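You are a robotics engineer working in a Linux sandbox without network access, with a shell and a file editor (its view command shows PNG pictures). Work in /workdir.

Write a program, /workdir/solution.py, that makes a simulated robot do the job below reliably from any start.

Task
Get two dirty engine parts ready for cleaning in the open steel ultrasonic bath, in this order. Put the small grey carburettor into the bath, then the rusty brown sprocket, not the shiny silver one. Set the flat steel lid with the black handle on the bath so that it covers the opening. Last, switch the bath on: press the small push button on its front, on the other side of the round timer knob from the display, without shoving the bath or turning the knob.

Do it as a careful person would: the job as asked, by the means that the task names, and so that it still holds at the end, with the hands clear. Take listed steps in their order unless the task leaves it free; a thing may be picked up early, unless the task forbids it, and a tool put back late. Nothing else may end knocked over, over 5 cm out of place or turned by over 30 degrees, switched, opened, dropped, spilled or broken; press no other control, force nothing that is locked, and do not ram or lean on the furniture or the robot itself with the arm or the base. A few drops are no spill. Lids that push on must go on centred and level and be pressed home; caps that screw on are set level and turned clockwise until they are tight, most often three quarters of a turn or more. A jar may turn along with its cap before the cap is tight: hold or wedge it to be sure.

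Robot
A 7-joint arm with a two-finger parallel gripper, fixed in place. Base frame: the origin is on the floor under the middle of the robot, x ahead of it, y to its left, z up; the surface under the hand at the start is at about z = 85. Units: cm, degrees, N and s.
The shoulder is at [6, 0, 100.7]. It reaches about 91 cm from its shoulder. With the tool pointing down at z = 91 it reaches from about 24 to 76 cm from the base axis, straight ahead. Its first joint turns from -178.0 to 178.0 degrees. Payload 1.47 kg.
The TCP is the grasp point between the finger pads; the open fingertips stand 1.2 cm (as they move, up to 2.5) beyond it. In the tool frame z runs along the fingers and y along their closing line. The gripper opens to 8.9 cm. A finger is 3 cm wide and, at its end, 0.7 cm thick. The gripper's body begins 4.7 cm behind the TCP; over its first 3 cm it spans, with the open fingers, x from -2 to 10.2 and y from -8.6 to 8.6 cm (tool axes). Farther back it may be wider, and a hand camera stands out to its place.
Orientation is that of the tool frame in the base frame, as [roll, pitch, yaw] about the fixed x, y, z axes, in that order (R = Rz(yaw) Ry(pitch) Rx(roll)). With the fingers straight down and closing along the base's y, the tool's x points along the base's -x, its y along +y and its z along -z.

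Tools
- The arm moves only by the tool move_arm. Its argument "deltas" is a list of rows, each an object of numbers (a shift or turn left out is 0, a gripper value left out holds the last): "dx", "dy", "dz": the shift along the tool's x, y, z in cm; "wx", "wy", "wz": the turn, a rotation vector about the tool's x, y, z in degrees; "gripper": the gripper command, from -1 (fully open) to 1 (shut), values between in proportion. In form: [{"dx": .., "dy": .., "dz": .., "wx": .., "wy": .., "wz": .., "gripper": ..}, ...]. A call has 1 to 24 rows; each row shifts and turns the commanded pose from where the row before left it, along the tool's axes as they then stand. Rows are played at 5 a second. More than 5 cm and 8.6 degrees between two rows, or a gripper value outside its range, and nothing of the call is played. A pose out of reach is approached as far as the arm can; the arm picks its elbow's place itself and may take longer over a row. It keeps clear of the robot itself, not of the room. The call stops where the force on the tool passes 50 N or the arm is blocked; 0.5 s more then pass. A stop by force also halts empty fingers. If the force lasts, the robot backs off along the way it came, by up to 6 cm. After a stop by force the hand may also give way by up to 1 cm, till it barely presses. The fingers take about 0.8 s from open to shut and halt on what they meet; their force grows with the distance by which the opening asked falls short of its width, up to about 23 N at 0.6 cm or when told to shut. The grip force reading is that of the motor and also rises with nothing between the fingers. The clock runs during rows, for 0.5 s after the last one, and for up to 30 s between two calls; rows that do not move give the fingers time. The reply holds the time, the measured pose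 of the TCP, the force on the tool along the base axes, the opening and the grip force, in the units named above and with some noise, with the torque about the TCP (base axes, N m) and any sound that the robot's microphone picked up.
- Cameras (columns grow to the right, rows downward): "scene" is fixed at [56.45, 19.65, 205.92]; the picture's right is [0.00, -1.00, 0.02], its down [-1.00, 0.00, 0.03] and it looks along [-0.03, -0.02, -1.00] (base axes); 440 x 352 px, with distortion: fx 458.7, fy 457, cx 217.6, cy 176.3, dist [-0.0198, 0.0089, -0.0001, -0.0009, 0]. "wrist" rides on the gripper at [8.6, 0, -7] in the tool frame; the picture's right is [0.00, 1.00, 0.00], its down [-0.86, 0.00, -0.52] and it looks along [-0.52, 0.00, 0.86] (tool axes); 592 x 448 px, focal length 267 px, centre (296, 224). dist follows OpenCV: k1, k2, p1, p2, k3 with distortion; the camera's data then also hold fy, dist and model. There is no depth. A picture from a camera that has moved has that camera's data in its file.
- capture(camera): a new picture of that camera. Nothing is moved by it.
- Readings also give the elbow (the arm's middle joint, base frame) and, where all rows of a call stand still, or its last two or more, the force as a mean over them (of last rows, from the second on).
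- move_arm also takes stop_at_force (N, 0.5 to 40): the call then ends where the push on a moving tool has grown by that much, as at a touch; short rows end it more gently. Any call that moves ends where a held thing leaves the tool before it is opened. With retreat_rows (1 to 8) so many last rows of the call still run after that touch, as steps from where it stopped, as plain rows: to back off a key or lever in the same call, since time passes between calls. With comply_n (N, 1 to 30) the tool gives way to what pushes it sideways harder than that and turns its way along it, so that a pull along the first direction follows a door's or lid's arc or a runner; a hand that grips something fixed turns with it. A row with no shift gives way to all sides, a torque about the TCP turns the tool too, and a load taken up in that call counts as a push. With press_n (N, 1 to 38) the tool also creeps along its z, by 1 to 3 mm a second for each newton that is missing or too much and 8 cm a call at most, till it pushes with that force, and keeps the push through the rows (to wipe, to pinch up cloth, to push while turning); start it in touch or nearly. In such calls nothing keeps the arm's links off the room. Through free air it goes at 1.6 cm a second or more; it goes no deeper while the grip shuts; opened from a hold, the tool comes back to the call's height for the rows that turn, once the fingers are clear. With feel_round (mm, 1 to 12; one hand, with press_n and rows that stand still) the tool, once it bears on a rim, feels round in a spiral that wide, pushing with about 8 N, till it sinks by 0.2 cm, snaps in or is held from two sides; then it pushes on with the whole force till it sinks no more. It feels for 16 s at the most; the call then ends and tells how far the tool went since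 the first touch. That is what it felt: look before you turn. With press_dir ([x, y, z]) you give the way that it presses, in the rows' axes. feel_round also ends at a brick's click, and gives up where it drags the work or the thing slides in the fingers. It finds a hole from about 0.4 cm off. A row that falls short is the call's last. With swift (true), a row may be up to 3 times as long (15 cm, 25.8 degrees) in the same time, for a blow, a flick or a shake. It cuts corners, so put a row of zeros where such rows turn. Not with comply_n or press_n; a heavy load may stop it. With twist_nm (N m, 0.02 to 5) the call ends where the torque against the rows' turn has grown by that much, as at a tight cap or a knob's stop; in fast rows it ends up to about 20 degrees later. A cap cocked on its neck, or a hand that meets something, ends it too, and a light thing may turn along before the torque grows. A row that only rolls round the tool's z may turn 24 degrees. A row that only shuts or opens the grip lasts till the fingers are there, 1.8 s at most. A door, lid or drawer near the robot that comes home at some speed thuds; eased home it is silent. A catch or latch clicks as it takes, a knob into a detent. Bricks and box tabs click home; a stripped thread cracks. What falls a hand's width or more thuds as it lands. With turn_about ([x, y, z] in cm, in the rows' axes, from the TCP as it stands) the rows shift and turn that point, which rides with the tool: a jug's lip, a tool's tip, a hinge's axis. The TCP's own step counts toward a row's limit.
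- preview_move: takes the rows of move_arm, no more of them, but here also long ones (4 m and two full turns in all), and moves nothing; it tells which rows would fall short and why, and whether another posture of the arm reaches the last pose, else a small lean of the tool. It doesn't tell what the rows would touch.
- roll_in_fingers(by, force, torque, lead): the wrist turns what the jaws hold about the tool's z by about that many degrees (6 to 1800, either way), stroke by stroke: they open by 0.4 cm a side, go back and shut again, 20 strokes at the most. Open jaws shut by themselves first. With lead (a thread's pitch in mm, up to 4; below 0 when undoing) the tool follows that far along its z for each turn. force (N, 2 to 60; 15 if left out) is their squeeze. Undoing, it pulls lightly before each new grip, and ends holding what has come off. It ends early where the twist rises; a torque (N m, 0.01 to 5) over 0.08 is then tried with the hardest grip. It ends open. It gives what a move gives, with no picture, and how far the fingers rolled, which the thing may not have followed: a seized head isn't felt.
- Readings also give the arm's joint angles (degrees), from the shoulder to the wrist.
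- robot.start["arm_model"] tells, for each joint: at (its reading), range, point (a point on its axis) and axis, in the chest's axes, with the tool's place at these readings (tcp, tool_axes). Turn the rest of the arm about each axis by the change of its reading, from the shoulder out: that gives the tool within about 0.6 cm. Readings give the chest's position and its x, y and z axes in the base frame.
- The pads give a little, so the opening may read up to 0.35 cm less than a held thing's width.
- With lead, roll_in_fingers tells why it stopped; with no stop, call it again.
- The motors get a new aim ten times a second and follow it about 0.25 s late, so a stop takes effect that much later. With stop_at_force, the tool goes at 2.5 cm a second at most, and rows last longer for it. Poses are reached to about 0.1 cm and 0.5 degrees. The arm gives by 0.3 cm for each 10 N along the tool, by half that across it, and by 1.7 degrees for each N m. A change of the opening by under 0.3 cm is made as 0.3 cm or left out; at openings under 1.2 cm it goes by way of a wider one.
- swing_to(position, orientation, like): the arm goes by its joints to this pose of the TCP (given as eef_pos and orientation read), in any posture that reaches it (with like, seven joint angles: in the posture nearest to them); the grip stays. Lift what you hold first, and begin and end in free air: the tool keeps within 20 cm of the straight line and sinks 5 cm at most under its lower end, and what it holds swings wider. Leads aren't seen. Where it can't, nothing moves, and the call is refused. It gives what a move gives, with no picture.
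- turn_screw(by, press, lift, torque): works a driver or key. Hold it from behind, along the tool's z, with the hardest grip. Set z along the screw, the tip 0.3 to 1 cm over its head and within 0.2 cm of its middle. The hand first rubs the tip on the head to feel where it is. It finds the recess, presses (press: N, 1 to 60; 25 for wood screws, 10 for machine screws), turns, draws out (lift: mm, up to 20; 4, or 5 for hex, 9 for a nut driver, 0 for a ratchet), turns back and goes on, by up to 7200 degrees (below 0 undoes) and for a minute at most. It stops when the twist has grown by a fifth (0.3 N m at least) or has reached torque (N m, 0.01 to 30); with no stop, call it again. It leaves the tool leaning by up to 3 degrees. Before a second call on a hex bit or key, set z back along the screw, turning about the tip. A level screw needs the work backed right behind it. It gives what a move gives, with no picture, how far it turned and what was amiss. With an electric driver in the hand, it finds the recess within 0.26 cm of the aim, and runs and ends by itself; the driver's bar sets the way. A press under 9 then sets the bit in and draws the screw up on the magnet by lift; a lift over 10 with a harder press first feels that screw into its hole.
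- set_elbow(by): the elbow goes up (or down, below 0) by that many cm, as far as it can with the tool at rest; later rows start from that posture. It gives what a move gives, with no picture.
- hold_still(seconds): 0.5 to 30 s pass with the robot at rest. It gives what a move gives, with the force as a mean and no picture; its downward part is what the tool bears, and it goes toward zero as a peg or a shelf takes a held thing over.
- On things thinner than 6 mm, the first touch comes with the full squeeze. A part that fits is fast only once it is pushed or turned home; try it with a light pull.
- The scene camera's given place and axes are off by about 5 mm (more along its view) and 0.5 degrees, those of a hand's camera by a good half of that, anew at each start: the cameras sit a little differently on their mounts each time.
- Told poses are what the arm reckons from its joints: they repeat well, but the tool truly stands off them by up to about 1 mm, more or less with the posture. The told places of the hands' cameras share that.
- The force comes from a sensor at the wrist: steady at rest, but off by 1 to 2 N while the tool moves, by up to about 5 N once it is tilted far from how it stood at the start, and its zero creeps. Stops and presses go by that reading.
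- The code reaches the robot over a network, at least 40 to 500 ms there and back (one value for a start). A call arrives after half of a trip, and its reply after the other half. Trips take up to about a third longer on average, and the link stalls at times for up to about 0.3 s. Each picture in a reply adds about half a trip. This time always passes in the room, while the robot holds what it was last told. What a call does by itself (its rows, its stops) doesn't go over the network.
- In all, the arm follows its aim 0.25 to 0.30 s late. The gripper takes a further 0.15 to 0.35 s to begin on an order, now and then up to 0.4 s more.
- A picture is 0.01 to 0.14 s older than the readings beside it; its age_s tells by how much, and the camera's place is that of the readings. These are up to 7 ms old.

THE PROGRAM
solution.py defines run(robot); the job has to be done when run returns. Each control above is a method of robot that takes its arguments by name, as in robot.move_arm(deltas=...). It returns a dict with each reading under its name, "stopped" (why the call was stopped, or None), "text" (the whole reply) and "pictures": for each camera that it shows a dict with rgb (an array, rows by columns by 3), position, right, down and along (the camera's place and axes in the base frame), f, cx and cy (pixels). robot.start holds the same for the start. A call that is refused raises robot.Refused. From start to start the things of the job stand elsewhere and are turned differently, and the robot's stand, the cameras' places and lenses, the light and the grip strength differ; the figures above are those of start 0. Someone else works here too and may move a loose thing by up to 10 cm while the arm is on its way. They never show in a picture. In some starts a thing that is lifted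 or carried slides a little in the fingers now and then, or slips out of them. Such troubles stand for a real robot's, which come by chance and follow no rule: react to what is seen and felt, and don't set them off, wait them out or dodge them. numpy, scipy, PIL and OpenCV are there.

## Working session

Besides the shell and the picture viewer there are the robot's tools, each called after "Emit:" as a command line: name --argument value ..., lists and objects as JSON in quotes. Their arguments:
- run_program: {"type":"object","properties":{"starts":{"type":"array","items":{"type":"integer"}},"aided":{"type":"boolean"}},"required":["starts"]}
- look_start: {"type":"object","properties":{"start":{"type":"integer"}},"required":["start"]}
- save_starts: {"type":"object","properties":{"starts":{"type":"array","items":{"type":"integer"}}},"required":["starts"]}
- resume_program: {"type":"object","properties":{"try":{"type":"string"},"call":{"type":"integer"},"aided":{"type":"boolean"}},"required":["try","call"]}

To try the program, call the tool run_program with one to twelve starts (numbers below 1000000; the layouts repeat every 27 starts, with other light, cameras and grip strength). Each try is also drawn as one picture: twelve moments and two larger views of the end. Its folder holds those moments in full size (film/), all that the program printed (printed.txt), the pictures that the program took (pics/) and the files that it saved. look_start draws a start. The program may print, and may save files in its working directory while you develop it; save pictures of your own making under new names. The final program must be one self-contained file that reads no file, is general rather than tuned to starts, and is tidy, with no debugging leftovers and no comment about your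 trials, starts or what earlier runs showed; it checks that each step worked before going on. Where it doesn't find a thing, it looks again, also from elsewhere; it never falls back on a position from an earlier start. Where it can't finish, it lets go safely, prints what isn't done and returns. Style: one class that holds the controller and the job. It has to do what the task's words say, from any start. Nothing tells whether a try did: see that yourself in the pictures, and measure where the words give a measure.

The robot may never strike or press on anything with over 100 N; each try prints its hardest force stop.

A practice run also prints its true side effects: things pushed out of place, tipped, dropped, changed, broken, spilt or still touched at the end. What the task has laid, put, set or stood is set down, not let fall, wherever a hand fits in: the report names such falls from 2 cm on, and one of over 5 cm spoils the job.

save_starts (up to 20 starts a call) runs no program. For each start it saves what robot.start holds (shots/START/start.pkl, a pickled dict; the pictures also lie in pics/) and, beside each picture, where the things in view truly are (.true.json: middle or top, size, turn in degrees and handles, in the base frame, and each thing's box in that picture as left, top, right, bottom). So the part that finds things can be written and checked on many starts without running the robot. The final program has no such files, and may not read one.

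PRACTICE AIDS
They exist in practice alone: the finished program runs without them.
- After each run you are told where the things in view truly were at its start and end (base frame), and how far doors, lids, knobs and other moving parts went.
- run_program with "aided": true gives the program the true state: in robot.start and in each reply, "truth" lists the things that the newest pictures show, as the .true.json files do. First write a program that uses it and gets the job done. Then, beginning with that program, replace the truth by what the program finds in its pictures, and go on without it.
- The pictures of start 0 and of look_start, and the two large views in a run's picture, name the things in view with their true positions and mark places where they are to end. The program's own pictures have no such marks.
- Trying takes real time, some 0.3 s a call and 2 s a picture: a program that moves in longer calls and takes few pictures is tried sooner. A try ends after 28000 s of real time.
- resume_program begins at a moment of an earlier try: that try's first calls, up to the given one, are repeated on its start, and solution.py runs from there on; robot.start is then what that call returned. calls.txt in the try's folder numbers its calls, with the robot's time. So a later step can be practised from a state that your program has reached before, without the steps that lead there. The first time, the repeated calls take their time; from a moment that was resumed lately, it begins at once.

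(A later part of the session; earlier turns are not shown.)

```bash
cd /workdir && cat build.sh && cat src/a_head.py src/b_ctrl.py
```

```text
cd /workdir; cat src/a_head.py src/b_ctrl.py src/${1:-c_vision}.py src/d_job.py > solution.py
"""Load an ultrasonic bath with a carburettor and a sprocket, cover it and switch it on.

Lengths are in cm and angles in degrees, in the robot's base frame.

A pose of the tool is (x, y, z, heading, pitch, lean). With the last three at
zero the fingers point down and the hand camera stands toward +x. The heading
turns the hand about the vertical, the pitch tips the fingers toward the
camera's side and the lean tips them to its left, along their closing line.

The place of a thing is (x, y, z, yaw), with z at its foot. The bath's own x
runs to the right along its front and its y from the front to the back.
"""
import functools
import itertools
from collections import namedtuple

import cv2
import numpy as np
from scipy.spatial.transform import Rotation

# The arm and the hand.
ARM_SPAN = 64.7          # shoulder to wrist, all but stretched
WRIST_BACK = 24.7        # the wrist behind the TCP
WRIST_ASIDE = 7.6        # and beside the tool's axis
WRIST_GIRTH = 6.5
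FULL_OPENING = 8.9
EYE = np.array([8.6, 0.0, -7.0])

# The things, with heights above their feet.
BENCH = 85.0
RIM = 18.0
RIM_HALF = (13.6, 8.9)
TANK_HALF = (10.8, 6.0)
TANK_FLOOR = 6.0
PANEL = 8.8              # the bath's front, from its middle
LID_HALF = (13.1, 8.4)
LID_TOP = 0.5
HANDLE = 2.65
CAP_WIDTH = 2.8
SPROCKET_RADIUS = 3.05


class Setback(Exception):
    """A step did not work out."""


def wrap(angle, period=360.0):
    return (angle + period / 2) % period - period / 2


def along(yaw):
    return np.array([np.cos(np.radians(yaw)), np.sin(np.radians(yaw)), 0.0])


def spin(yaw):
    return np.column_stack([along(yaw), along(yaw + 90), [0, 0, 1]])


def to_base(place, points):
    return np.asarray(points, float) @ spin(place[3]).T + place[:3]


def to_own(place, points):
    return (np.asarray(points, float) - place[:3]) @ spin(place[3])


def axes(poses):
    """The tool's axes, as matrix columns, at one pose or at many."""
    poses = np.asarray(poses, float)
    angles = np.stack([180 + poses[..., 5], -poses[..., 4], poses[..., 3]], -1)
    return Rotation.from_euler('xyz', angles, degrees=True).as_matrix()


def pose_at(point, heading, pitch=0.0, lean=0.0, tool_point=(0, 0, 0)):
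    """The pose that brings a point of the tool's frame to a point of the room."""
    pose = np.array([*point, heading, pitch, lean], float)
    pose[:3] -= axes(pose) @ np.asarray(tool_point, float)
    return pose


def shifted(pose, shift):
    return pose + np.r_[shift, 0, 0, 0]


def raised(pose, height):
    return shifted(pose, [0, 0, height])


def fingertip(opening):
    """How far the fingertips stand beyond the TCP; their links swing on an arc."""
    return np.sqrt(5.5 ** 2 - (opening / 2 - 0.9) ** 2) - 3.0


def lattice(xs, ys, zs):
    return np.array(list(itertools.product(xs, ys, zs)), float)


def circle(radius, count=12):
    return np.array([radius * along(angle) for angle in np.arange(count) * 360 / count])


# What the hand has to keep clear of: boxes (low corner, high corner) in each thing's own frame.
BOXES = {name: np.array(boxes, float) for name, boxes in {
    'bath': [[(-13.6, -8.9, 0), (13.6, 8.9, TANK_FLOOR)], [(2, -10.8, 1.9), (4.6, -8, 4.5)],
             [(-13.6, -8.9, 0), (-10.8, 8.9, RIM)], [(10.8, -8.9, 0), (13.6, 8.9, RIM)],
             [(-13.6, -8.9, 0), (13.6, -6, RIM)], [(-13.6, 6, 0), (13.6, 8.9, RIM)]],
    'carburettor': [[(-2.2, -2.4, 0), (2.2, 2.4, 4.6)], [(-3.55, -1.8, 2), (-2.3, 1.8, 5.0)],
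                    [(-3.55, -1.3, 2), (-2.3, 1.3, 5.65)], [(2.3, -3, 2.9), (3.55, 3, 4.8)],
                    [(2.3, -1.4, 2), (2.9, 1.4, 5.75)], [(-2.3, -0.9, 2), (2.3, 0.9, 5.25)],
                    [(-0.85, -0.85, 0), (0.85, 0.85, 8.6)]],
    'sprocket': [[(-2.2, -2.2, 0), (2.2, 2.2, 0.6)]],
    'lid': [[(-13.1, -8.4, 0), (13.1, 8.4, LID_TOP)], [(-4.5, -0.5, 0), (4.5, 0.5, 3.1)]]}.items()}

# Points on the things that are carried.
OUTLINES = {
    'carburettor': np.vstack([lattice([-2, 2], [-2, 2], [0.3]), lattice([-3.55], [-1.8, 1.8], [2.3, 5]),
                              lattice([2.3, 3.55], [-3, 3], [3.8]), lattice([2.9], [0], [2, 5.7])]),
    'sprocket': circle(SPROCKET_RADIUS) + [0, 0, 0.3],
    'lid': lattice(np.linspace(-1, 1, 9) * LID_HALF[0], np.linspace(-1, 1, 7) * LID_HALF[1], [0])}

# A thing in the fingers: its place and the tool's pose as it was taken, the opening under
# which it is gone, and its outline in the tool's frame.
Held = namedtuple('Held', 'name place pose narrowest outline')


class BathJob:
    """The arm's controller, its eyes and the job."""

    def __init__(self, robot):
        self.robot = robot
        start = robot.start
        self.shoulder = np.add(start['chest position'], start['arm_model']['point'][0])
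        self.places = {}         # where each thing was last seen or put
        self.held = None         # the thing in the fingers
        self.trail = []          # the poses passed since the hand left free air
        self.read(start)

    # ------------------------------------------------------------ geometry

    def bearing(self, point):
        """The direction of a point, seen from the shoulder."""
        offset = np.asarray(point)[..., :2] - self.shoulder[:2]
        return np.degrees(np.arctan2(offset[..., 1], offset[..., 0]))

    def radius(self, point):
        return np.linalg.norm(np.asarray(point)[..., :2] - self.shoulder[:2], axis=-1)

    def wrist(self, poses):
        """The wrist's place and the last joint's angle, with the elbow up."""
        frames = axes(poses)
        hub = poses[..., :3] - WRIST_BACK * frames[..., 2]
        inward = np.einsum('...i,...ij->...j', self.shoulder - hub, frames[..., :2])
        inward /= np.linalg.norm(inward, axis=-1, keepdims=True)
        wrist = hub + WRIST_ASIDE * np.einsum('...ij,...j->...i', frames[..., :2], inward)
        return wrist, np.degrees(np.arctan2(inward[..., 1], -inward[..., 0]))

    def slack(self, poses):
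        """The reach to spare at the worst of these poses; below zero it is not reached."""
        wrist, roll = self.wrist(np.atleast_2d(poses))
        span = np.linalg.norm(wrist - self.shoulder, axis=-1)
        return min(np.min(ARM_SPAN - span), np.min(span - 23),
                   np.min(self.radius(wrist) - 9), np.min(160 - np.abs(roll)) / 5)

    @staticmethod
    @functools.lru_cache
    def hand_outline(opening):
        """Points on the fingers, their links, the body, the housings and the flange."""
        half, tip = opening / 2, fingertip(opening)
        knuckle = [np.interp(opening, [0, 2.9, 6.2, 8.9], values)
                   for values in ([5.2, 6.5, 7.85, 8.7], [-3.7, -4.5, -5.7, -6.8])]
        link = np.linspace([half + 1.7, tip - 4.6], knuckle, 8)
        side = [lattice([-1.55, -0.5, 0.5, 1.55], [half, half + 0.7], [tip]),
                lattice([-1.55, 1.55], [half + 1.3], tip - np.array([1, 2.5, 4.2])),
                *(lattice([-0.7, 0.7], [y], [z]) for y, z in link)]
        parts = side + [points * [1, -1, 1] for points in side]
        for x, z in np.linspace([2.3, -4.8], [3.8, -15.6], 8):
            parts.append(lattice([-x, 0, x], [-5.1, -2, 2, 5.1], [z]))
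        housings = [np.linspace([7.4, -7.9], [9.7, -6.6], 5), [[10.8, -8.6], [8.6, -9.9], [6, -10.6]],
                    np.linspace([-5.42, -8.15], [-5.42, -12], 10), [[-4.2, -8.15]]]
        parts += [lattice([x], [-1.5, 1.5], [z]) for x, z in np.vstack(housings)]
        for z, angle in itertools.product([-17, -21, -25], range(0, 360, 45)):
            parts.append([5 * along(angle) + [0, 0, z]])
        return np.vstack(parts)

    def clearance(self, poses, opening=None, load=None, only=None, skip=None):
        """The least gap between the known things and the hand, with a load's outline if given."""
        poses = np.atleast_2d(poses)
        outline = self.hand_outline(round(self.opening if opening is None else opening, 1))
        if load is not None:
            outline = np.vstack([outline, load])
        points = outline @ axes(poses).transpose(0, 2, 1) + poses[:, None, :3]
        points = np.concatenate([points, self.wrist(poses)[0][:, None]], axis=1)
        girth = np.r_[np.zeros(len(outline)), WRIST_GIRTH]
        gap = np.inf
        for name, place in self.places.items():
            if name == skip or only not in (None, name):
                continue
            own = to_own(place, points)
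            for low, high in BOXES[name]:
                beyond = np.maximum(low - own, own - high)
                distance = np.linalg.norm(np.maximum(beyond, 0), axis=-1) + np.minimum(beyond.max(-1), 0)
                gap = min(gap, np.min(distance - girth))
        return gap

    def path(self, stations, arc=False):
        """Closely spaced poses through the stations, straight or in arcs round the shoulder.

        The heading turns the way round that keeps the last joint off its limit.
        """
        stations = np.array(stations, float)
        bearings = self.bearing(stations)
        stations[:, 3] = bearings + wrap(stations[:, 3] - bearings)
        poses = [stations[:1]]
        for a, b in zip(stations, stations[1:]):
            count = 2 + int(max(np.linalg.norm(b[:3] - a[:3]) / 1.5, np.abs(b[3:] - a[3:]).max() / 4))
            leg = np.linspace(a, b, count)
            if arc:
                turn = np.radians(np.linspace(self.bearing(a), self.bearing(b), count))
                radius = np.linspace(self.radius(a), self.radius(b), count)
                leg[:, :2] = self.shoulder[:2] + radius[:, None] * np.c_[np.cos(turn), np.sin(turn)]
            poses.append(leg[1:])
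        return np.vstack(poses)

    def route(self, start, goal):
        """A free way between two poses: direct, or else by way of two higher ones."""
        load = self.held.outline if self.held else None
        ends = [(min(2.0, self.clearance(end, load=load) - 0.15), min(0.4, self.slack(end) - 0.05))
                for end in (start, goal)]

        def free(a, b, gap, spare):
            poses = self.path([a, b], arc=True)
            return self.slack(poses) >= spare and self.clearance(poses, load=load) >= gap

        def outlets(pose, gap, spare):
            sidesteps = [(0, 0), (-8, 0), *itertools.product([4, 9, 16, 26], [0, -45, 45, -85, 85])]
            for (distance, side), height in itertools.product(sidesteps, [0, 110, 116, 122]):
                via = shifted(pose, -distance * along(self.bearing(pose) + side))
                via[2] = max(pose[2], height)
                if height > pose[2] or height == 0:
                    yield via, functools.lru_cache(functools.partial(free, pose, via, gap, spare))

        loosest = np.min(ends, axis=0)
        if free(start, goal, *loosest):
            return self.path([start, goal], arc=True)
        pairs = list(itertools.product(outlets(start, *ends[0]), outlets(goal, *ends[1])))
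        ways = np.array([[start, first[0], last[0], goal] for first, last in pairs])
        lengths = np.linalg.norm(np.diff(ways[..., :3], axis=1), axis=2).sum(1)
        tries = 0
        for index in np.argsort(lengths, kind='stable'):
            (first, first_free), (last, last_free) = pairs[index]
            if first_free() and last_free():
                if free(first, last, *loosest):
                    return self.path(ways[index], arc=True)
                tries += 1
        raise Setback('no free way for the arm')

    # ---------------------------------------------------------- controller

    def read(self, reply):
        roll, pitch, yaw = reply['orientation']
        self.pose = np.array([*reply['eef_pos'], yaw, -pitch, wrap(roll - 180)])
        self.opening = reply['width']
        self.reply = reply
        return reply

    def follow(self, poses, step=4.0, turn=8.0, **options):
        """Play a path, by at most `step` cm and `turn` degrees a row; tell why it stopped."""
        moves = np.diff(poses, axis=0)
        effort = np.r_[0, np.cumsum(1e-6 + np.maximum(
            np.linalg.norm(moves[:, :3], axis=1) / step, np.abs(moves[:, 3:]).sum(1) / turn))]
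        ramp = [0.25, 0.5, 0.75] if step > 1 else []
        pace = np.r_[ramp, np.ones(int(max(0, np.ceil(effort[-1] - 2 * sum(ramp))))), ramp[::-1]]
        marks = np.r_[0, np.cumsum(pace)] / pace.sum() * effort[-1]
        aims = np.column_stack([np.interp(marks, effort, column) for column in poses.T])
        frames = axes(aims)
        shifts = np.einsum('nij,ni->nj', frames[:-1], np.diff(aims[:, :3], axis=0))
        turns = Rotation.from_matrix(frames[:-1].transpose(0, 2, 1) @ frames[1:]).as_rotvec(degrees=True)
        rows = [dict(zip(('dx', 'dy', 'dz', 'wx', 'wy', 'wz'), map(float, row)))
                for row in np.hstack([shifts, turns])]
        for chunk in np.array_split(np.arange(len(rows)), -(-len(rows) // 24)):
            reply = self.read(self.robot.move_arm(deltas=[rows[i] for i in chunk], **options))
            self.log('follow', aims[chunk[-1] + 1], '->', self.pose, reply['wrist_force'], self.opening, reply['joint angles'], reply['stopped'], reply['time_s'])  # DEV
            passed = aims[chunk[0]:chunk[-1] + 2]
            self.trail += [*passed[:np.argmin(np.abs(wrap(passed - self.pose)).sum(1))], self.pose]
            self.check_hold()
            if reply['stopped']:
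                return reply['stopped']
            if not self.is_at(passed[-1], 1.0):
                raise Setback('the arm fell short of its aim')
        return None

    def is_at(self, pose, tolerance):
        return (np.linalg.norm(self.pose[:3] - pose[:3]) < tolerance
                and np.abs(wrap(self.pose[3:] - pose[3:])).max() < 4 * tolerance)

    def move(self, *stations, **options):
        """Go straight through the stations; nothing should be in the way."""
        stopped = self.follow(self.path([self.pose, *stations]), **options)
        if stopped:
            raise Setback('the arm was stopped: ' + stopped)

    def travel(self, goal):
        """Go to a pose through free air."""
        gentle = dict(step=3.0, turn=6.0) if self.held else {}
        try:
            stopped = self.follow(self.route(self.pose, goal), **gentle)
        finally:
            self.trail = []
        if stopped:
            raise Setback('the arm was stopped: ' + stopped)

    def feel(self, *stations, force=3.0, step=0.2):
        """Creep through the stations; tell whether a touch ended it."""
        return bool(self.follow(self.path([self.pose, *stations]), step=step, turn=1.5, stop_at_force=force))

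    def swing(self, pose):
        """Go to a pose by the joints, into the posture with the elbow upright."""
        like = [self.bearing(pose), 0, 0, 80, 0, 100, -self.wrist(pose)[1]]
        self.read(self.robot.swing_to(
            position=pose[:3].tolist(), like=[float(angle) for angle in like],
            orientation=[float(wrap(180 + pose[5])), float(-pose[4]), float(wrap(pose[3]))]))
        self.log('swing', pose, self.reply['joint angles'])  # DEV

    def set_opening(self, opening):
        command = float(np.clip(1 - 2 * opening / FULL_OPENING, -1, 1))
        self.read(self.robot.move_arm(deltas=[{'gripper': command}]))
        self.log('opening', opening, self.opening, self.reply['gripper_force'], self.reply['wrist_force'], self.pose)  # DEV

    def grasp(self, name, narrowest, widest):
        """Shut the fingers on a thing and check its width."""
        self.set_opening(max(0.0, narrowest - 0.5))
        if not narrowest < self.opening < widest:
            raise Setback(f'the fingers did not get the {name}')
        place = self.places.pop(name)
        outline = (to_base(place, OUTLINES[name]) - self.pose[:3]) @ axes(self.pose)
        self.held = Held(name, place, self.pose, narrowest, outline)

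    def check_hold(self):
        if self.held and self.opening < self.held.narrowest:
            name, self.held = self.held.name, None
            raise Setback(f'the {name} slipped out of the fingers')

    def release(self, opening):
        self.held = None
        self.set_opening(opening)

    def log(self, *a):  # DEV
        with np.printoptions(precision=2, suppress=True, linewidth=200), open('log.txt', 'a') as f:  # DEV
            print(*a, file=f)  # DEV
```

```bash
cd /workdir && cat src/c_truth.py src/d_job.py && cat dev/geo.py dev/show.py dev/mock.py && ls . runs dev
```

```text
    # -------------------------------------------------------------- vision
    NAMES = {'bath': 'ultrasonic bath', 'lid': 'bath lid', 'sprocket': 'worn drive sprocket', 'carburettor': 'carburettor'}

    def picture(self, camera, tag=''):
        reply = self.robot.capture(camera=camera)
        self.truth = reply.get('truth') or []
        self.n = getattr(self, 'n', 0) + 1
        import pickle
        pickle.dump((dict(reply['pictures'][camera]), self.pose, self.opening, self.truth), open(f'p{self.n:02d}_{tag}.pkl', 'wb'))
        self.log('pic', self.n, tag, [(t['name'], t['centre'], t.get('yaw'), t.get('tilt')) for t in self.truth if t['name'] in self.NAMES.values()])
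        return reply['pictures'][camera]

    def from_truth(self, name):
        for t in self.truth:
            if t['name'] == self.NAMES[name]:
                self.places[name] = np.array([*t['centre'][:2], t['foot_top_z'][0], t['yaw']], float)
                return self.places[name]

    def survey(self):
        self.truth = self.robot.start['truth']
        for name in self.NAMES:
            self.from_truth(name)

    def measure(self, name, tag=''):
        self.picture('wrist', name + tag)
        place = self.from_truth(name)
        if place is None:
            raise Setback('not seen ' + name)
        return place

    # ------------------------------------------------------------- the job

    def look_pose(self, point, distance):
        """A free pose from which the hand camera looks down on a point."""
        bearing = self.bearing(point)
        for farther, pitch, side in itertools.product([0, 5, 10], [20, 30, 10, 40, 0, 50], [0, 30, -30]):
            sight = np.array([-0.4, 0, 0.92]) * (distance + farther)
            pose = pose_at(point, bearing + side, pitch, tool_point=EYE + sight)
            if self.slack(pose) > 0.5 and self.clearance(pose, FULL_OPENING) > 2.5:
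                return pose
        raise Setback('no place to look from')

    def look_at_bath(self):
        bath = self.places['bath']
        self.travel(self.look_pose(to_base(bath, [0, -3, RIM]), 24))
        return self.measure('bath')

    def best_grasp(self, name, options, opening):
        """Of (merit, pose) pairs, the best that is reachable and free, and the pose before it."""
        best = None
        for merit, pose in sorted(options, key=lambda option: -option[0]):
            if best and best[0] >= merit + 9:
                break
            for way in (np.array([0, 0, 1.0]), -axes(pose)[:, 2]):
                before = shifted(pose, 8 * way)
                poses = self.path([before, pose])
                slack = self.slack(poses)
                gap = self.clearance(poses, opening, skip=name) if slack > 0 else 0
                score = merit + min(slack, 3) + 3 * min(gap, 2)
                if gap > 0.5 and (best is None or score > best[0]):
                    best = score, pose, before
        if best is None:
            raise Setback(f'no way to grasp the {name}')
        return best[1:]

    def approach(self, name, height, options, opening):
        """Find a thing and stand before it, until a last look agrees; give the grasp's pose."""
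        self.travel(self.look_pose(to_base(self.places[name], [0, 0, height]), 26))
        self.set_opening(FULL_OPENING)
        place = self.measure(name, '_look')
        for _ in range(4):
            grasp, before = self.best_grasp(name, options(place), opening)
            self.set_opening(opening)
            self.travel(before)
            former, place = place, self.measure(name, '_near')
            turn = wrap(place[3] - former[3], 180)
            if np.linalg.norm(place[:2] - former[:2]) < 1.0 and abs(turn) < 10:
                point = place[:3] + spin(turn) @ (grasp[:3] - former[:3])
                return np.r_[point, grasp[3:] + [turn, 0, 0]]
        raise Setback(f'the {name} does not stay in place')

    def least_tilt(self, pose_for, low, high, spare=0.3):
        """The least tilt within bounds at which the arm reaches a pose."""
        for tilt in np.arange(low, high + 0.1, 0.5):
            if self.slack(pose_for(tilt)) > spare:
                return tilt
        raise Setback('the bath is out of reach')

    def in_tank(self, point, tool_point, pitch, lean=0.0, turn=0.0, spare=0.3):
        """The pose that brings a point of the tool to (x, y, height over the tank's floor).

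        The x and the lean count toward the carburettor's end. The pitch grows until the arm reaches.
        """
        bath = self.places['bath']
        aim = to_base(bath, [self.end * point[0], point[1], TANK_FLOOR + point[2]])

        def pose(tilt):
            return pose_at(aim, bath[3] + 90 + turn, tilt, -self.end * lean, tool_point)

        return pose(self.least_tilt(pose, pitch, 48, spare))

    def load_carburettor(self):
        bath = self.places['bath']
        self.end = 1.0 if to_own(bath, self.shoulder)[0] < 0 else -1.0
        opening = 4.6
        tip = np.array([-0.2, 0, fingertip(CAP_WIDTH)])
        least = self.in_tank([6.0, -1.2, 5.8], tip, 12, 6)[4]

        def options(place):
            for side, extra in itertools.product(range(0, 360, 15), [0, 5, 10, 16, -5, -10]):
                pitch = least + extra
                for height in np.arange(5.8, 6.7, 0.2):
                    point = to_base(place, [0, 0, height]) + np.tan(np.radians(pitch)) * (6.8 - height) * along(place[3] + side)
                    pose = pose_at(point, place[3] + side, pitch, tool_point=tip)
                    if min(self.clearance(pose, width, only='carburettor') for width in (opening, CAP_WIDTH)) > 0.1:
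                        yield -0.05 * abs(wrap(side, 180)) - 5 * height - max(0.15 * extra, -0.6 * extra), pose
                        break

        grasp = self.approach('carburettor', 4, options, opening)
        self.move(self.pose + 0.55 * wrap(grasp - self.pose))
        if self.feel(grasp, force=4, step=0.4):
            raise Setback('the fingers met something above the carburettor')
        self.picture('wrist', 'carb_around')
        self.grasp('carburettor', 1.9, 3.6)
        self.move(raised(self.pose, 4), step=1.5)
        self.picture('wrist', 'carb_held')
        foot = (self.held.place[:3] - grasp[:3]) @ axes(grasp)
        choices = []
        for x, y, turn, lean in itertools.product([6.8, 6.4, 6.0, 5.6], [-1.2, -0.6, 0], [0, -12, 12], [6, 9]):
            pose = self.in_tank([x, y, 0.4], foot, max(grasp[4] - 4, 12), lean, turn)
            gap = min(self.clearance(raised(pose, 0.3), 4.0, self.held.outline), 0.45)
            choices.append((5 * gap + x - 0.3 * y - 0.02 * abs(turn) - 0.1 * lean - 0.3 * max(0, pose[4] - grasp[4]),
                            x, y, pose[4], lean, turn, gap))
        self.log('choice', np.array(max(choices)), 'grasp', grasp, 'side', wrap(grasp[3] - self.held.place[3]), 'foot', foot)
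        _, x, y, pitch, lean, turn, _ = max(choices)
        way = [self.in_tank([across, back, lift], foot, pitch, tilt, turn)
               for across, back, lift, tilt in [(4, 0.3, 14.5, 0), (4.5, 0, 9, 0), (x - 0.6, y, 3.5, 3), (x, y, 1.5, lean), (x, y, -0.6, lean)]]
        self.log('way', self.clearance(self.path(way[:-1]), load=self.held.outline))
        self.travel(way[0])
        self.picture('wrist', 'carb_over')
        if self.feel(*way[1:3], force=4, step=0.5):
            raise Setback('the carburettor met the tank')
        touched = self.feel(*way[3:], force=2.5, step=0.15)
        self.log('touched', touched, self.pose - raised(way[-1], 0.6))
        self.picture('wrist', 'carb_down')
        yaw = self.pose[3] + self.held.place[3] - grasp[3]
        self.release(4.0)
        self.move(raised(self.pose, 3), way[1], step=1.0)
        self.picture('wrist', 'carb_after')
        self.places['carburettor'] = np.r_[to_base(bath, [x * self.end, y, TANK_FLOOR]), yaw]

    def load_sprocket(self):
        opening = 7.8
        middle = np.array([-0.8, 0, fingertip(2 * SPROCKET_RADIUS) - 0.3])

        def options(place):
            return [(-abs(side) / 60, pose_at(to_base(place, [0, 0, 0.3]), self.bearing(place) + side, tool_point=middle))
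                    for side in range(-150, 151, 15)]

        grasp = self.approach('sprocket', 0.5, options, opening)
        self.move(raised(grasp, 1.0))
        self.picture('wrist', 'spr_around')
        if not self.feel(raised(grasp, -1.5), force=2.5, step=0.12):
            raise Setback('the fingers did not find the bench')
        self.log('touched', self.pose - grasp)
        self.move(raised(self.pose, fingertip(2 * SPROCKET_RADIUS) - fingertip(opening)))
        self.grasp('sprocket', 5.4, 6.6)
        self.move(raised(self.pose, 4), step=1.5)
        self.picture('wrist', 'spr_held')
        edge = middle + [SPROCKET_RADIUS, 0, 0.3]

        choices = []
        for y, (x, lean), pitch in itertools.product([5.85, 2.6], [(-2.2, 0), (-1.5, 7)], [14, 16, 17, 18]):
            for lift in np.arange(1.6, 6.5, 0.15):
                pose = self.in_tank([x, y, lift], edge, pitch, lean, spare=0.1)
                if self.clearance(pose, load=self.held.outline) > 0.03:
                    choices.append(((pose[:3] + axes(pose) @ middle)[2] + 0.04 * lean, x, y, lift, pose[4], lean))
                    break
        self.log('choice', np.array(min(choices)))
        _, x, y, lift, pitch, lean = min(choices)
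        way = [self.in_tank([x, min(y, back), height], edge, pitch, lean)
               for back, height in [(3, 17.5), (3.5, 12), (5.0, 8)]]
        self.travel(way[0])
        self.picture('wrist', 'spr_over')
        if self.feel(*way[1:], force=4, step=0.5):
            raise Setback('the sprocket met the tank')
        if y > 5:
            if self.feel(self.in_tank([x, 6.5, 8], edge, pitch, lean), force=2, step=0.1):
                y = to_own(self.places['bath'], self.pose[:3] + axes(self.pose) @ edge)[1] - 0.15
            self.log('touched wall', y + 0.15)
        down = [self.in_tank([x, y, height], edge, pitch, lean, spare=0.1) for height in (8, 6, lift + 1, lift, lift - 1.2)]
        self.move(down[0], step=0.3)
        touched = self.feel(*down[1:], force=3, step=0.15)
        self.log('touched', touched, self.pose - down[-2], 'middle', self.pose[:3] + axes(self.pose) @ middle)
        self.picture('wrist', 'spr_down')
        self.release(6.9)
        self.move(*down[1::-1], *way[::-1], step=1.2)
        self.picture('wrist', 'spr_after')

    def cover(self):
        opening = 3.0
        pinch = (0, 0, fingertip(1.0) - 1.0)

        def on_bath(lean, lift=0.0):
            bath = self.places['bath']
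            point = to_base(bath, [0, 0, RIM + HANDLE + lift])
            return pose_at(point, bath[3] + 90 - 90 * np.sign(lean), 0, lean, pinch)

        least = self.least_tilt(lambda tilt: on_bath(tilt, 2.5), 10, 40)

        def options(place):
            return [(-0.2 * extra, pose_at(to_base(place, [0, 0, HANDLE]), place[3] + side, 0, sign * (least + extra), pinch))
                    for side, sign, extra in itertools.product([0, 180], [1, -1], [0, 4, 8])]

        grasp = self.approach('lid', 2, options, opening)
        self.move(self.pose + 0.7 * wrap(grasp - self.pose))
        if self.feel(grasp, force=4, step=0.3):
            raise Setback('the fingers met something above the handle')
        self.picture('wrist', 'lid_around')
        self.grasp('lid', 0.4, 1.5)
        self.move(raised(self.pose, 4), step=1.5)
        self.picture('wrist', 'lid_held')
        lean = grasp[5]
        self.travel(on_bath(lean, 2.5))
        self.picture('wrist', 'lid_over')
        touched = self.feel(on_bath(lean, -1.5), force=3.5, step=0.15)
        self.log('touched', touched, self.pose - on_bath(lean))
        self.release(2.6)
        self.move(shifted(self.pose, -7 * axes(self.pose)[:, 2]), step=1.5)
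        self.places['lid'] = np.r_[to_base(self.places['bath'], [0, 0, RIM]), self.places['bath'][3]]
        self.set_opening(FULL_OPENING)
        self.look_at_bath()

    def switch_on(self):
        bath = self.places['bath']
        button = to_base(bath, [9.5, -PANEL - 0.4, 2.6])
        inward = along(bath[3] + 90)
        press = pose_at(button, bath[3], 0, 48, (0, -0.7, fingertip(0)))
        self.travel(shifted(press, -7 * inward + [0, 0, 4]))
        self.picture('wrist', 'panel')
        self.set_opening(0)
        self.move(shifted(press, -1.0 * inward))
        touched = self.feel(shifted(press, 1.0 * inward), force=6, step=0.08)
        self.log('touched', touched, self.pose - press, self.reply.get('heard'), list(self.reply))
        self.move(shifted(press, -7 * inward + [0, 0, 4]))
        self.set_opening(FULL_OPENING)
        self.picture('wrist', 'panel_after')

    def run(self):
        self.survey()
        bearing = self.bearing(self.pose)
        self.swing(pose_at(self.shoulder + 36 * along(bearing) + [0, 0, 26], bearing))
        self.picture('wrist', 'park')
        for step in (self.load_carburettor, self.load_sprocket, self.cover, self.switch_on):
            for attempt in range(3):
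                try:
                    if step != self.switch_on:
                        self.set_opening(FULL_OPENING)
                        self.look_at_bath()
                    step()
                    break
                except Setback as setback:
                    print(step.__name__, setback, self.reply['time_s'])
                    self.log('SETBACK', setback)
                    if self.held:
                        return
                    self.picture('wrist', 'setback')
                    self.set_opening(min(8.9, self.opening + 2.5))
                    if self.trail:
                        self.move(*self.trail[::-1], step=1.5)
                    self.picture('scene', 'setback')
                    for name in ('carburettor', 'sprocket', 'lid'):
                        self.from_truth(name)
            else:
                return


def run(robot):
    BathJob(robot).run()
import numpy as np,cv2,pickle,json
def load(f):
    if f.endswith('.pkl'): return pickle.load(open(f,'rb'))[0]
    p=json.load(open(f[:-4]+'.json')); p['rgb']=cv2.imread(f)[:,:,::-1].copy(); return p
def K(p): return np.array([[p['f'],0,p['cx']],[0,p.get('fy',p['f']),p['cy']],[0,0,1.]])
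def M(p): return np.array([p['right'],p['down'],p['along']],float)
def ray(p,uv):
    n=cv2.undistortPoints(np.array(uv,float).reshape(-1,1,2),K(p),np.array(p.get('dist',[0]*5),float)).reshape(-1,2)
    return np.c_[n,np.ones(len(n))]@M(p)
def onz(p,uv,z):
    r=ray(p,uv); c=np.array(p['position']); return c+r*((z-c[2])/r[:,2])[:,None]
def proj(p,X):
    X=(np.array(X,float).reshape(-1,3)-p['position'])@M(p).T
    return cv2.projectPoints(X,np.zeros(3),np.zeros(3),K(p),np.array(p.get('dist',[0]*5),float))[0].reshape(-1,2)
def plane(p,o,ex,ey,w,h,res):
    "rectified view on plane through o; ex right, ey up"
    xs=(np.arange(int(w*res))+.5)/res-w/2; ys=h/2-(np.arange(int(h*res))+.5)/res
    X=np.array(o)+xs[None,:,None]*np.array(ex)+ys[:,None,None]*np.array(ey)
    uv=proj(p,X).reshape(len(ys),len(xs),2).astype(np.float32)
    im=cv2.remap(p['rgb'][:,:,::-1].copy(),uv[...,0],uv[...,1],cv2.INTER_CUBIC)
    return im
def grid(im,w,h,res,st=1):
    im=im.copy();o=im.copy()
    for x in range(-int(w/2),int(w/2)+1,st):
        u=int((x+w/2)*res); cv2.line(o,(u,0),(u,9999),(255,0,0) if x else (0,0,255),1); cv2.putText(im,str(x),(u+2,12),0,.4,(0,0,255))
    for y in range(-int(h/2),int(h/2)+1,st):
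        v=int((h/2-y)*res); cv2.line(o,(0,v),(9999,v),(255,0,0) if y else (0,0,255),1); cv2.putText(im,str(y),(2,v-2),0,.4,(0,0,255))
    return cv2.addWeighted(im,.75,o,.25,0)
import sys,pickle,cv2,numpy as np
n=int(sys.argv[1]); ims=[]
for f in sys.argv[2:]:
    if f.endswith('.pkl'): im=pickle.load(open(f,'rb'))[0]['rgb'][:,:,::-1].copy()
    else: im=cv2.imread(f)
    o=np.zeros((448,592,3),np.uint8)
    if im.shape[0]>448 or im.shape[1]>592:
        k=min(448/im.shape[0],592/im.shape[1]); im=cv2.resize(im,None,fx=k,fy=k,interpolation=cv2.INTER_AREA)
    o[:im.shape[0],:im.shape[1]]=im[:448,:592]
    cv2.putText(o,f.split('/')[-1][:-4],(5,20),0,0.6,(0,0,255),2); ims.append(o)
while len(ims)%n: ims.append(ims[0]*0)
cv2.imwrite('dev/m.png',np.vstack([np.hstack(ims[i:i+n]) for i in range(0,len(ims),n)]))
import sys,json,pickle,time,os,numpy as np
sys.path.insert(0,'/workdir'); os.chdir('/tmp')
import solution as S
from scipy.spatial.transform import Rotation as Rot
def truth(s):
    t={}
    for c in ('scene','wrist'):
        for x in json.load(open(f'/workdir/shots/{s}/pics/000_{c}.true.json'))['things']: t.setdefault(x['name'],x)
    return list(t.values())
class R:
    class Refused(Exception): pass
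    def __init__(s,n):
        s.start=pickle.load(open(f'/workdir/shots/{n}/start.pkl','rb')); s.start['truth']=truth(n)
        s.p=np.array(s.start['eef_pos']); s.R=Rot.from_euler('xyz',s.start['orientation'],degrees=True).as_matrix(); s.w=8.9; s.t=0
    def rep(s,stopped=None):
        return {'eef_pos':s.p.tolist(),'orientation':Rot.from_matrix(s.R).as_euler('xyz',degrees=True).tolist(),'width':s.w,'wrist_force':[0,0,0],'joint angles':[0]*7,'gripper_force':0,'stopped':stopped,'time_s':s.t,'text':''}
    def swing_to(s,position,orientation,like):
        s.p=np.array(position); s.R=Rot.from_euler('xyz',orientation,degrees=True).as_matrix(); return s.rep()
    def move_arm(s,deltas,stop_at_force=None):
        assert 1<=len(deltas)<=24
        for r in deltas:
            s.t+=.2
            if 'gripper' in r:
                w=(1-r['gripper'])/2*8.9
                s.w={1.4:2.6,4.9:6.05}.get(round(w,1),w)
                if w<.01 and s.p[2]<92 and abs(s.R[2,1])<.68: s.w=.8
                continue
            d=np.array([r['dx'],r['dy'],r['dz']]); w=np.array([r['wx'],r['wy'],r['wz']])
            assert np.linalg.norm(d)<=5 and np.linalg.norm(w)<=8.6,(d,w)
            s.p=s.p+s.R@d; s.R=s.R@Rot.from_rotvec(w,degrees=True).as_matrix()
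            if stop_at_force:
                j=s.job; pose=j.read(s.rep()) and j.pose
                if s.p[2]+s.R[2,2]*S.fingertip(s.w)<85.0 or j.clearance(pose,s.w,j.held.outline if j.held else None,only='bath')<0: return s.rep('force')
        return s.rep()
class J(S.BathJob):
    def picture(s,c,tag=''): s.truth=s.robot.start['truth']
    def log(s,*a):
        if a[0] in ('choice','way','SETBACK'):
            with np.printoptions(precision=2,suppress=True,linewidth=200): s.lines.append(' '.join(map(str,a)))
if __name__=='__main__':
  for n in (map(int,sys.argv[1:]) if sys.argv[1:] else range(27)):
    r=R(n); t=time.time(); j=J(r); j.lines=[]; r.job=j; j.run()
    print(n,round(time.time()-t,1),round(r.t),' | '.join(j.lines))
.:
build.sh
dev
pics
runs
shots
solution.py
src
start0

dev:
base.py
e1.py
e2.py
e3.py
e4.py
geo.py
kin.py
m.png
m1.png
m1.py
m2.png
m2.py
m3.py
mock.py
mont.py
show.py
sum.py

runs:
002_start1
004_start0
005_start0
006_start0
007_start0
008_start11
009_start0
010_start11
010_start14
010_start20
010_start21
```

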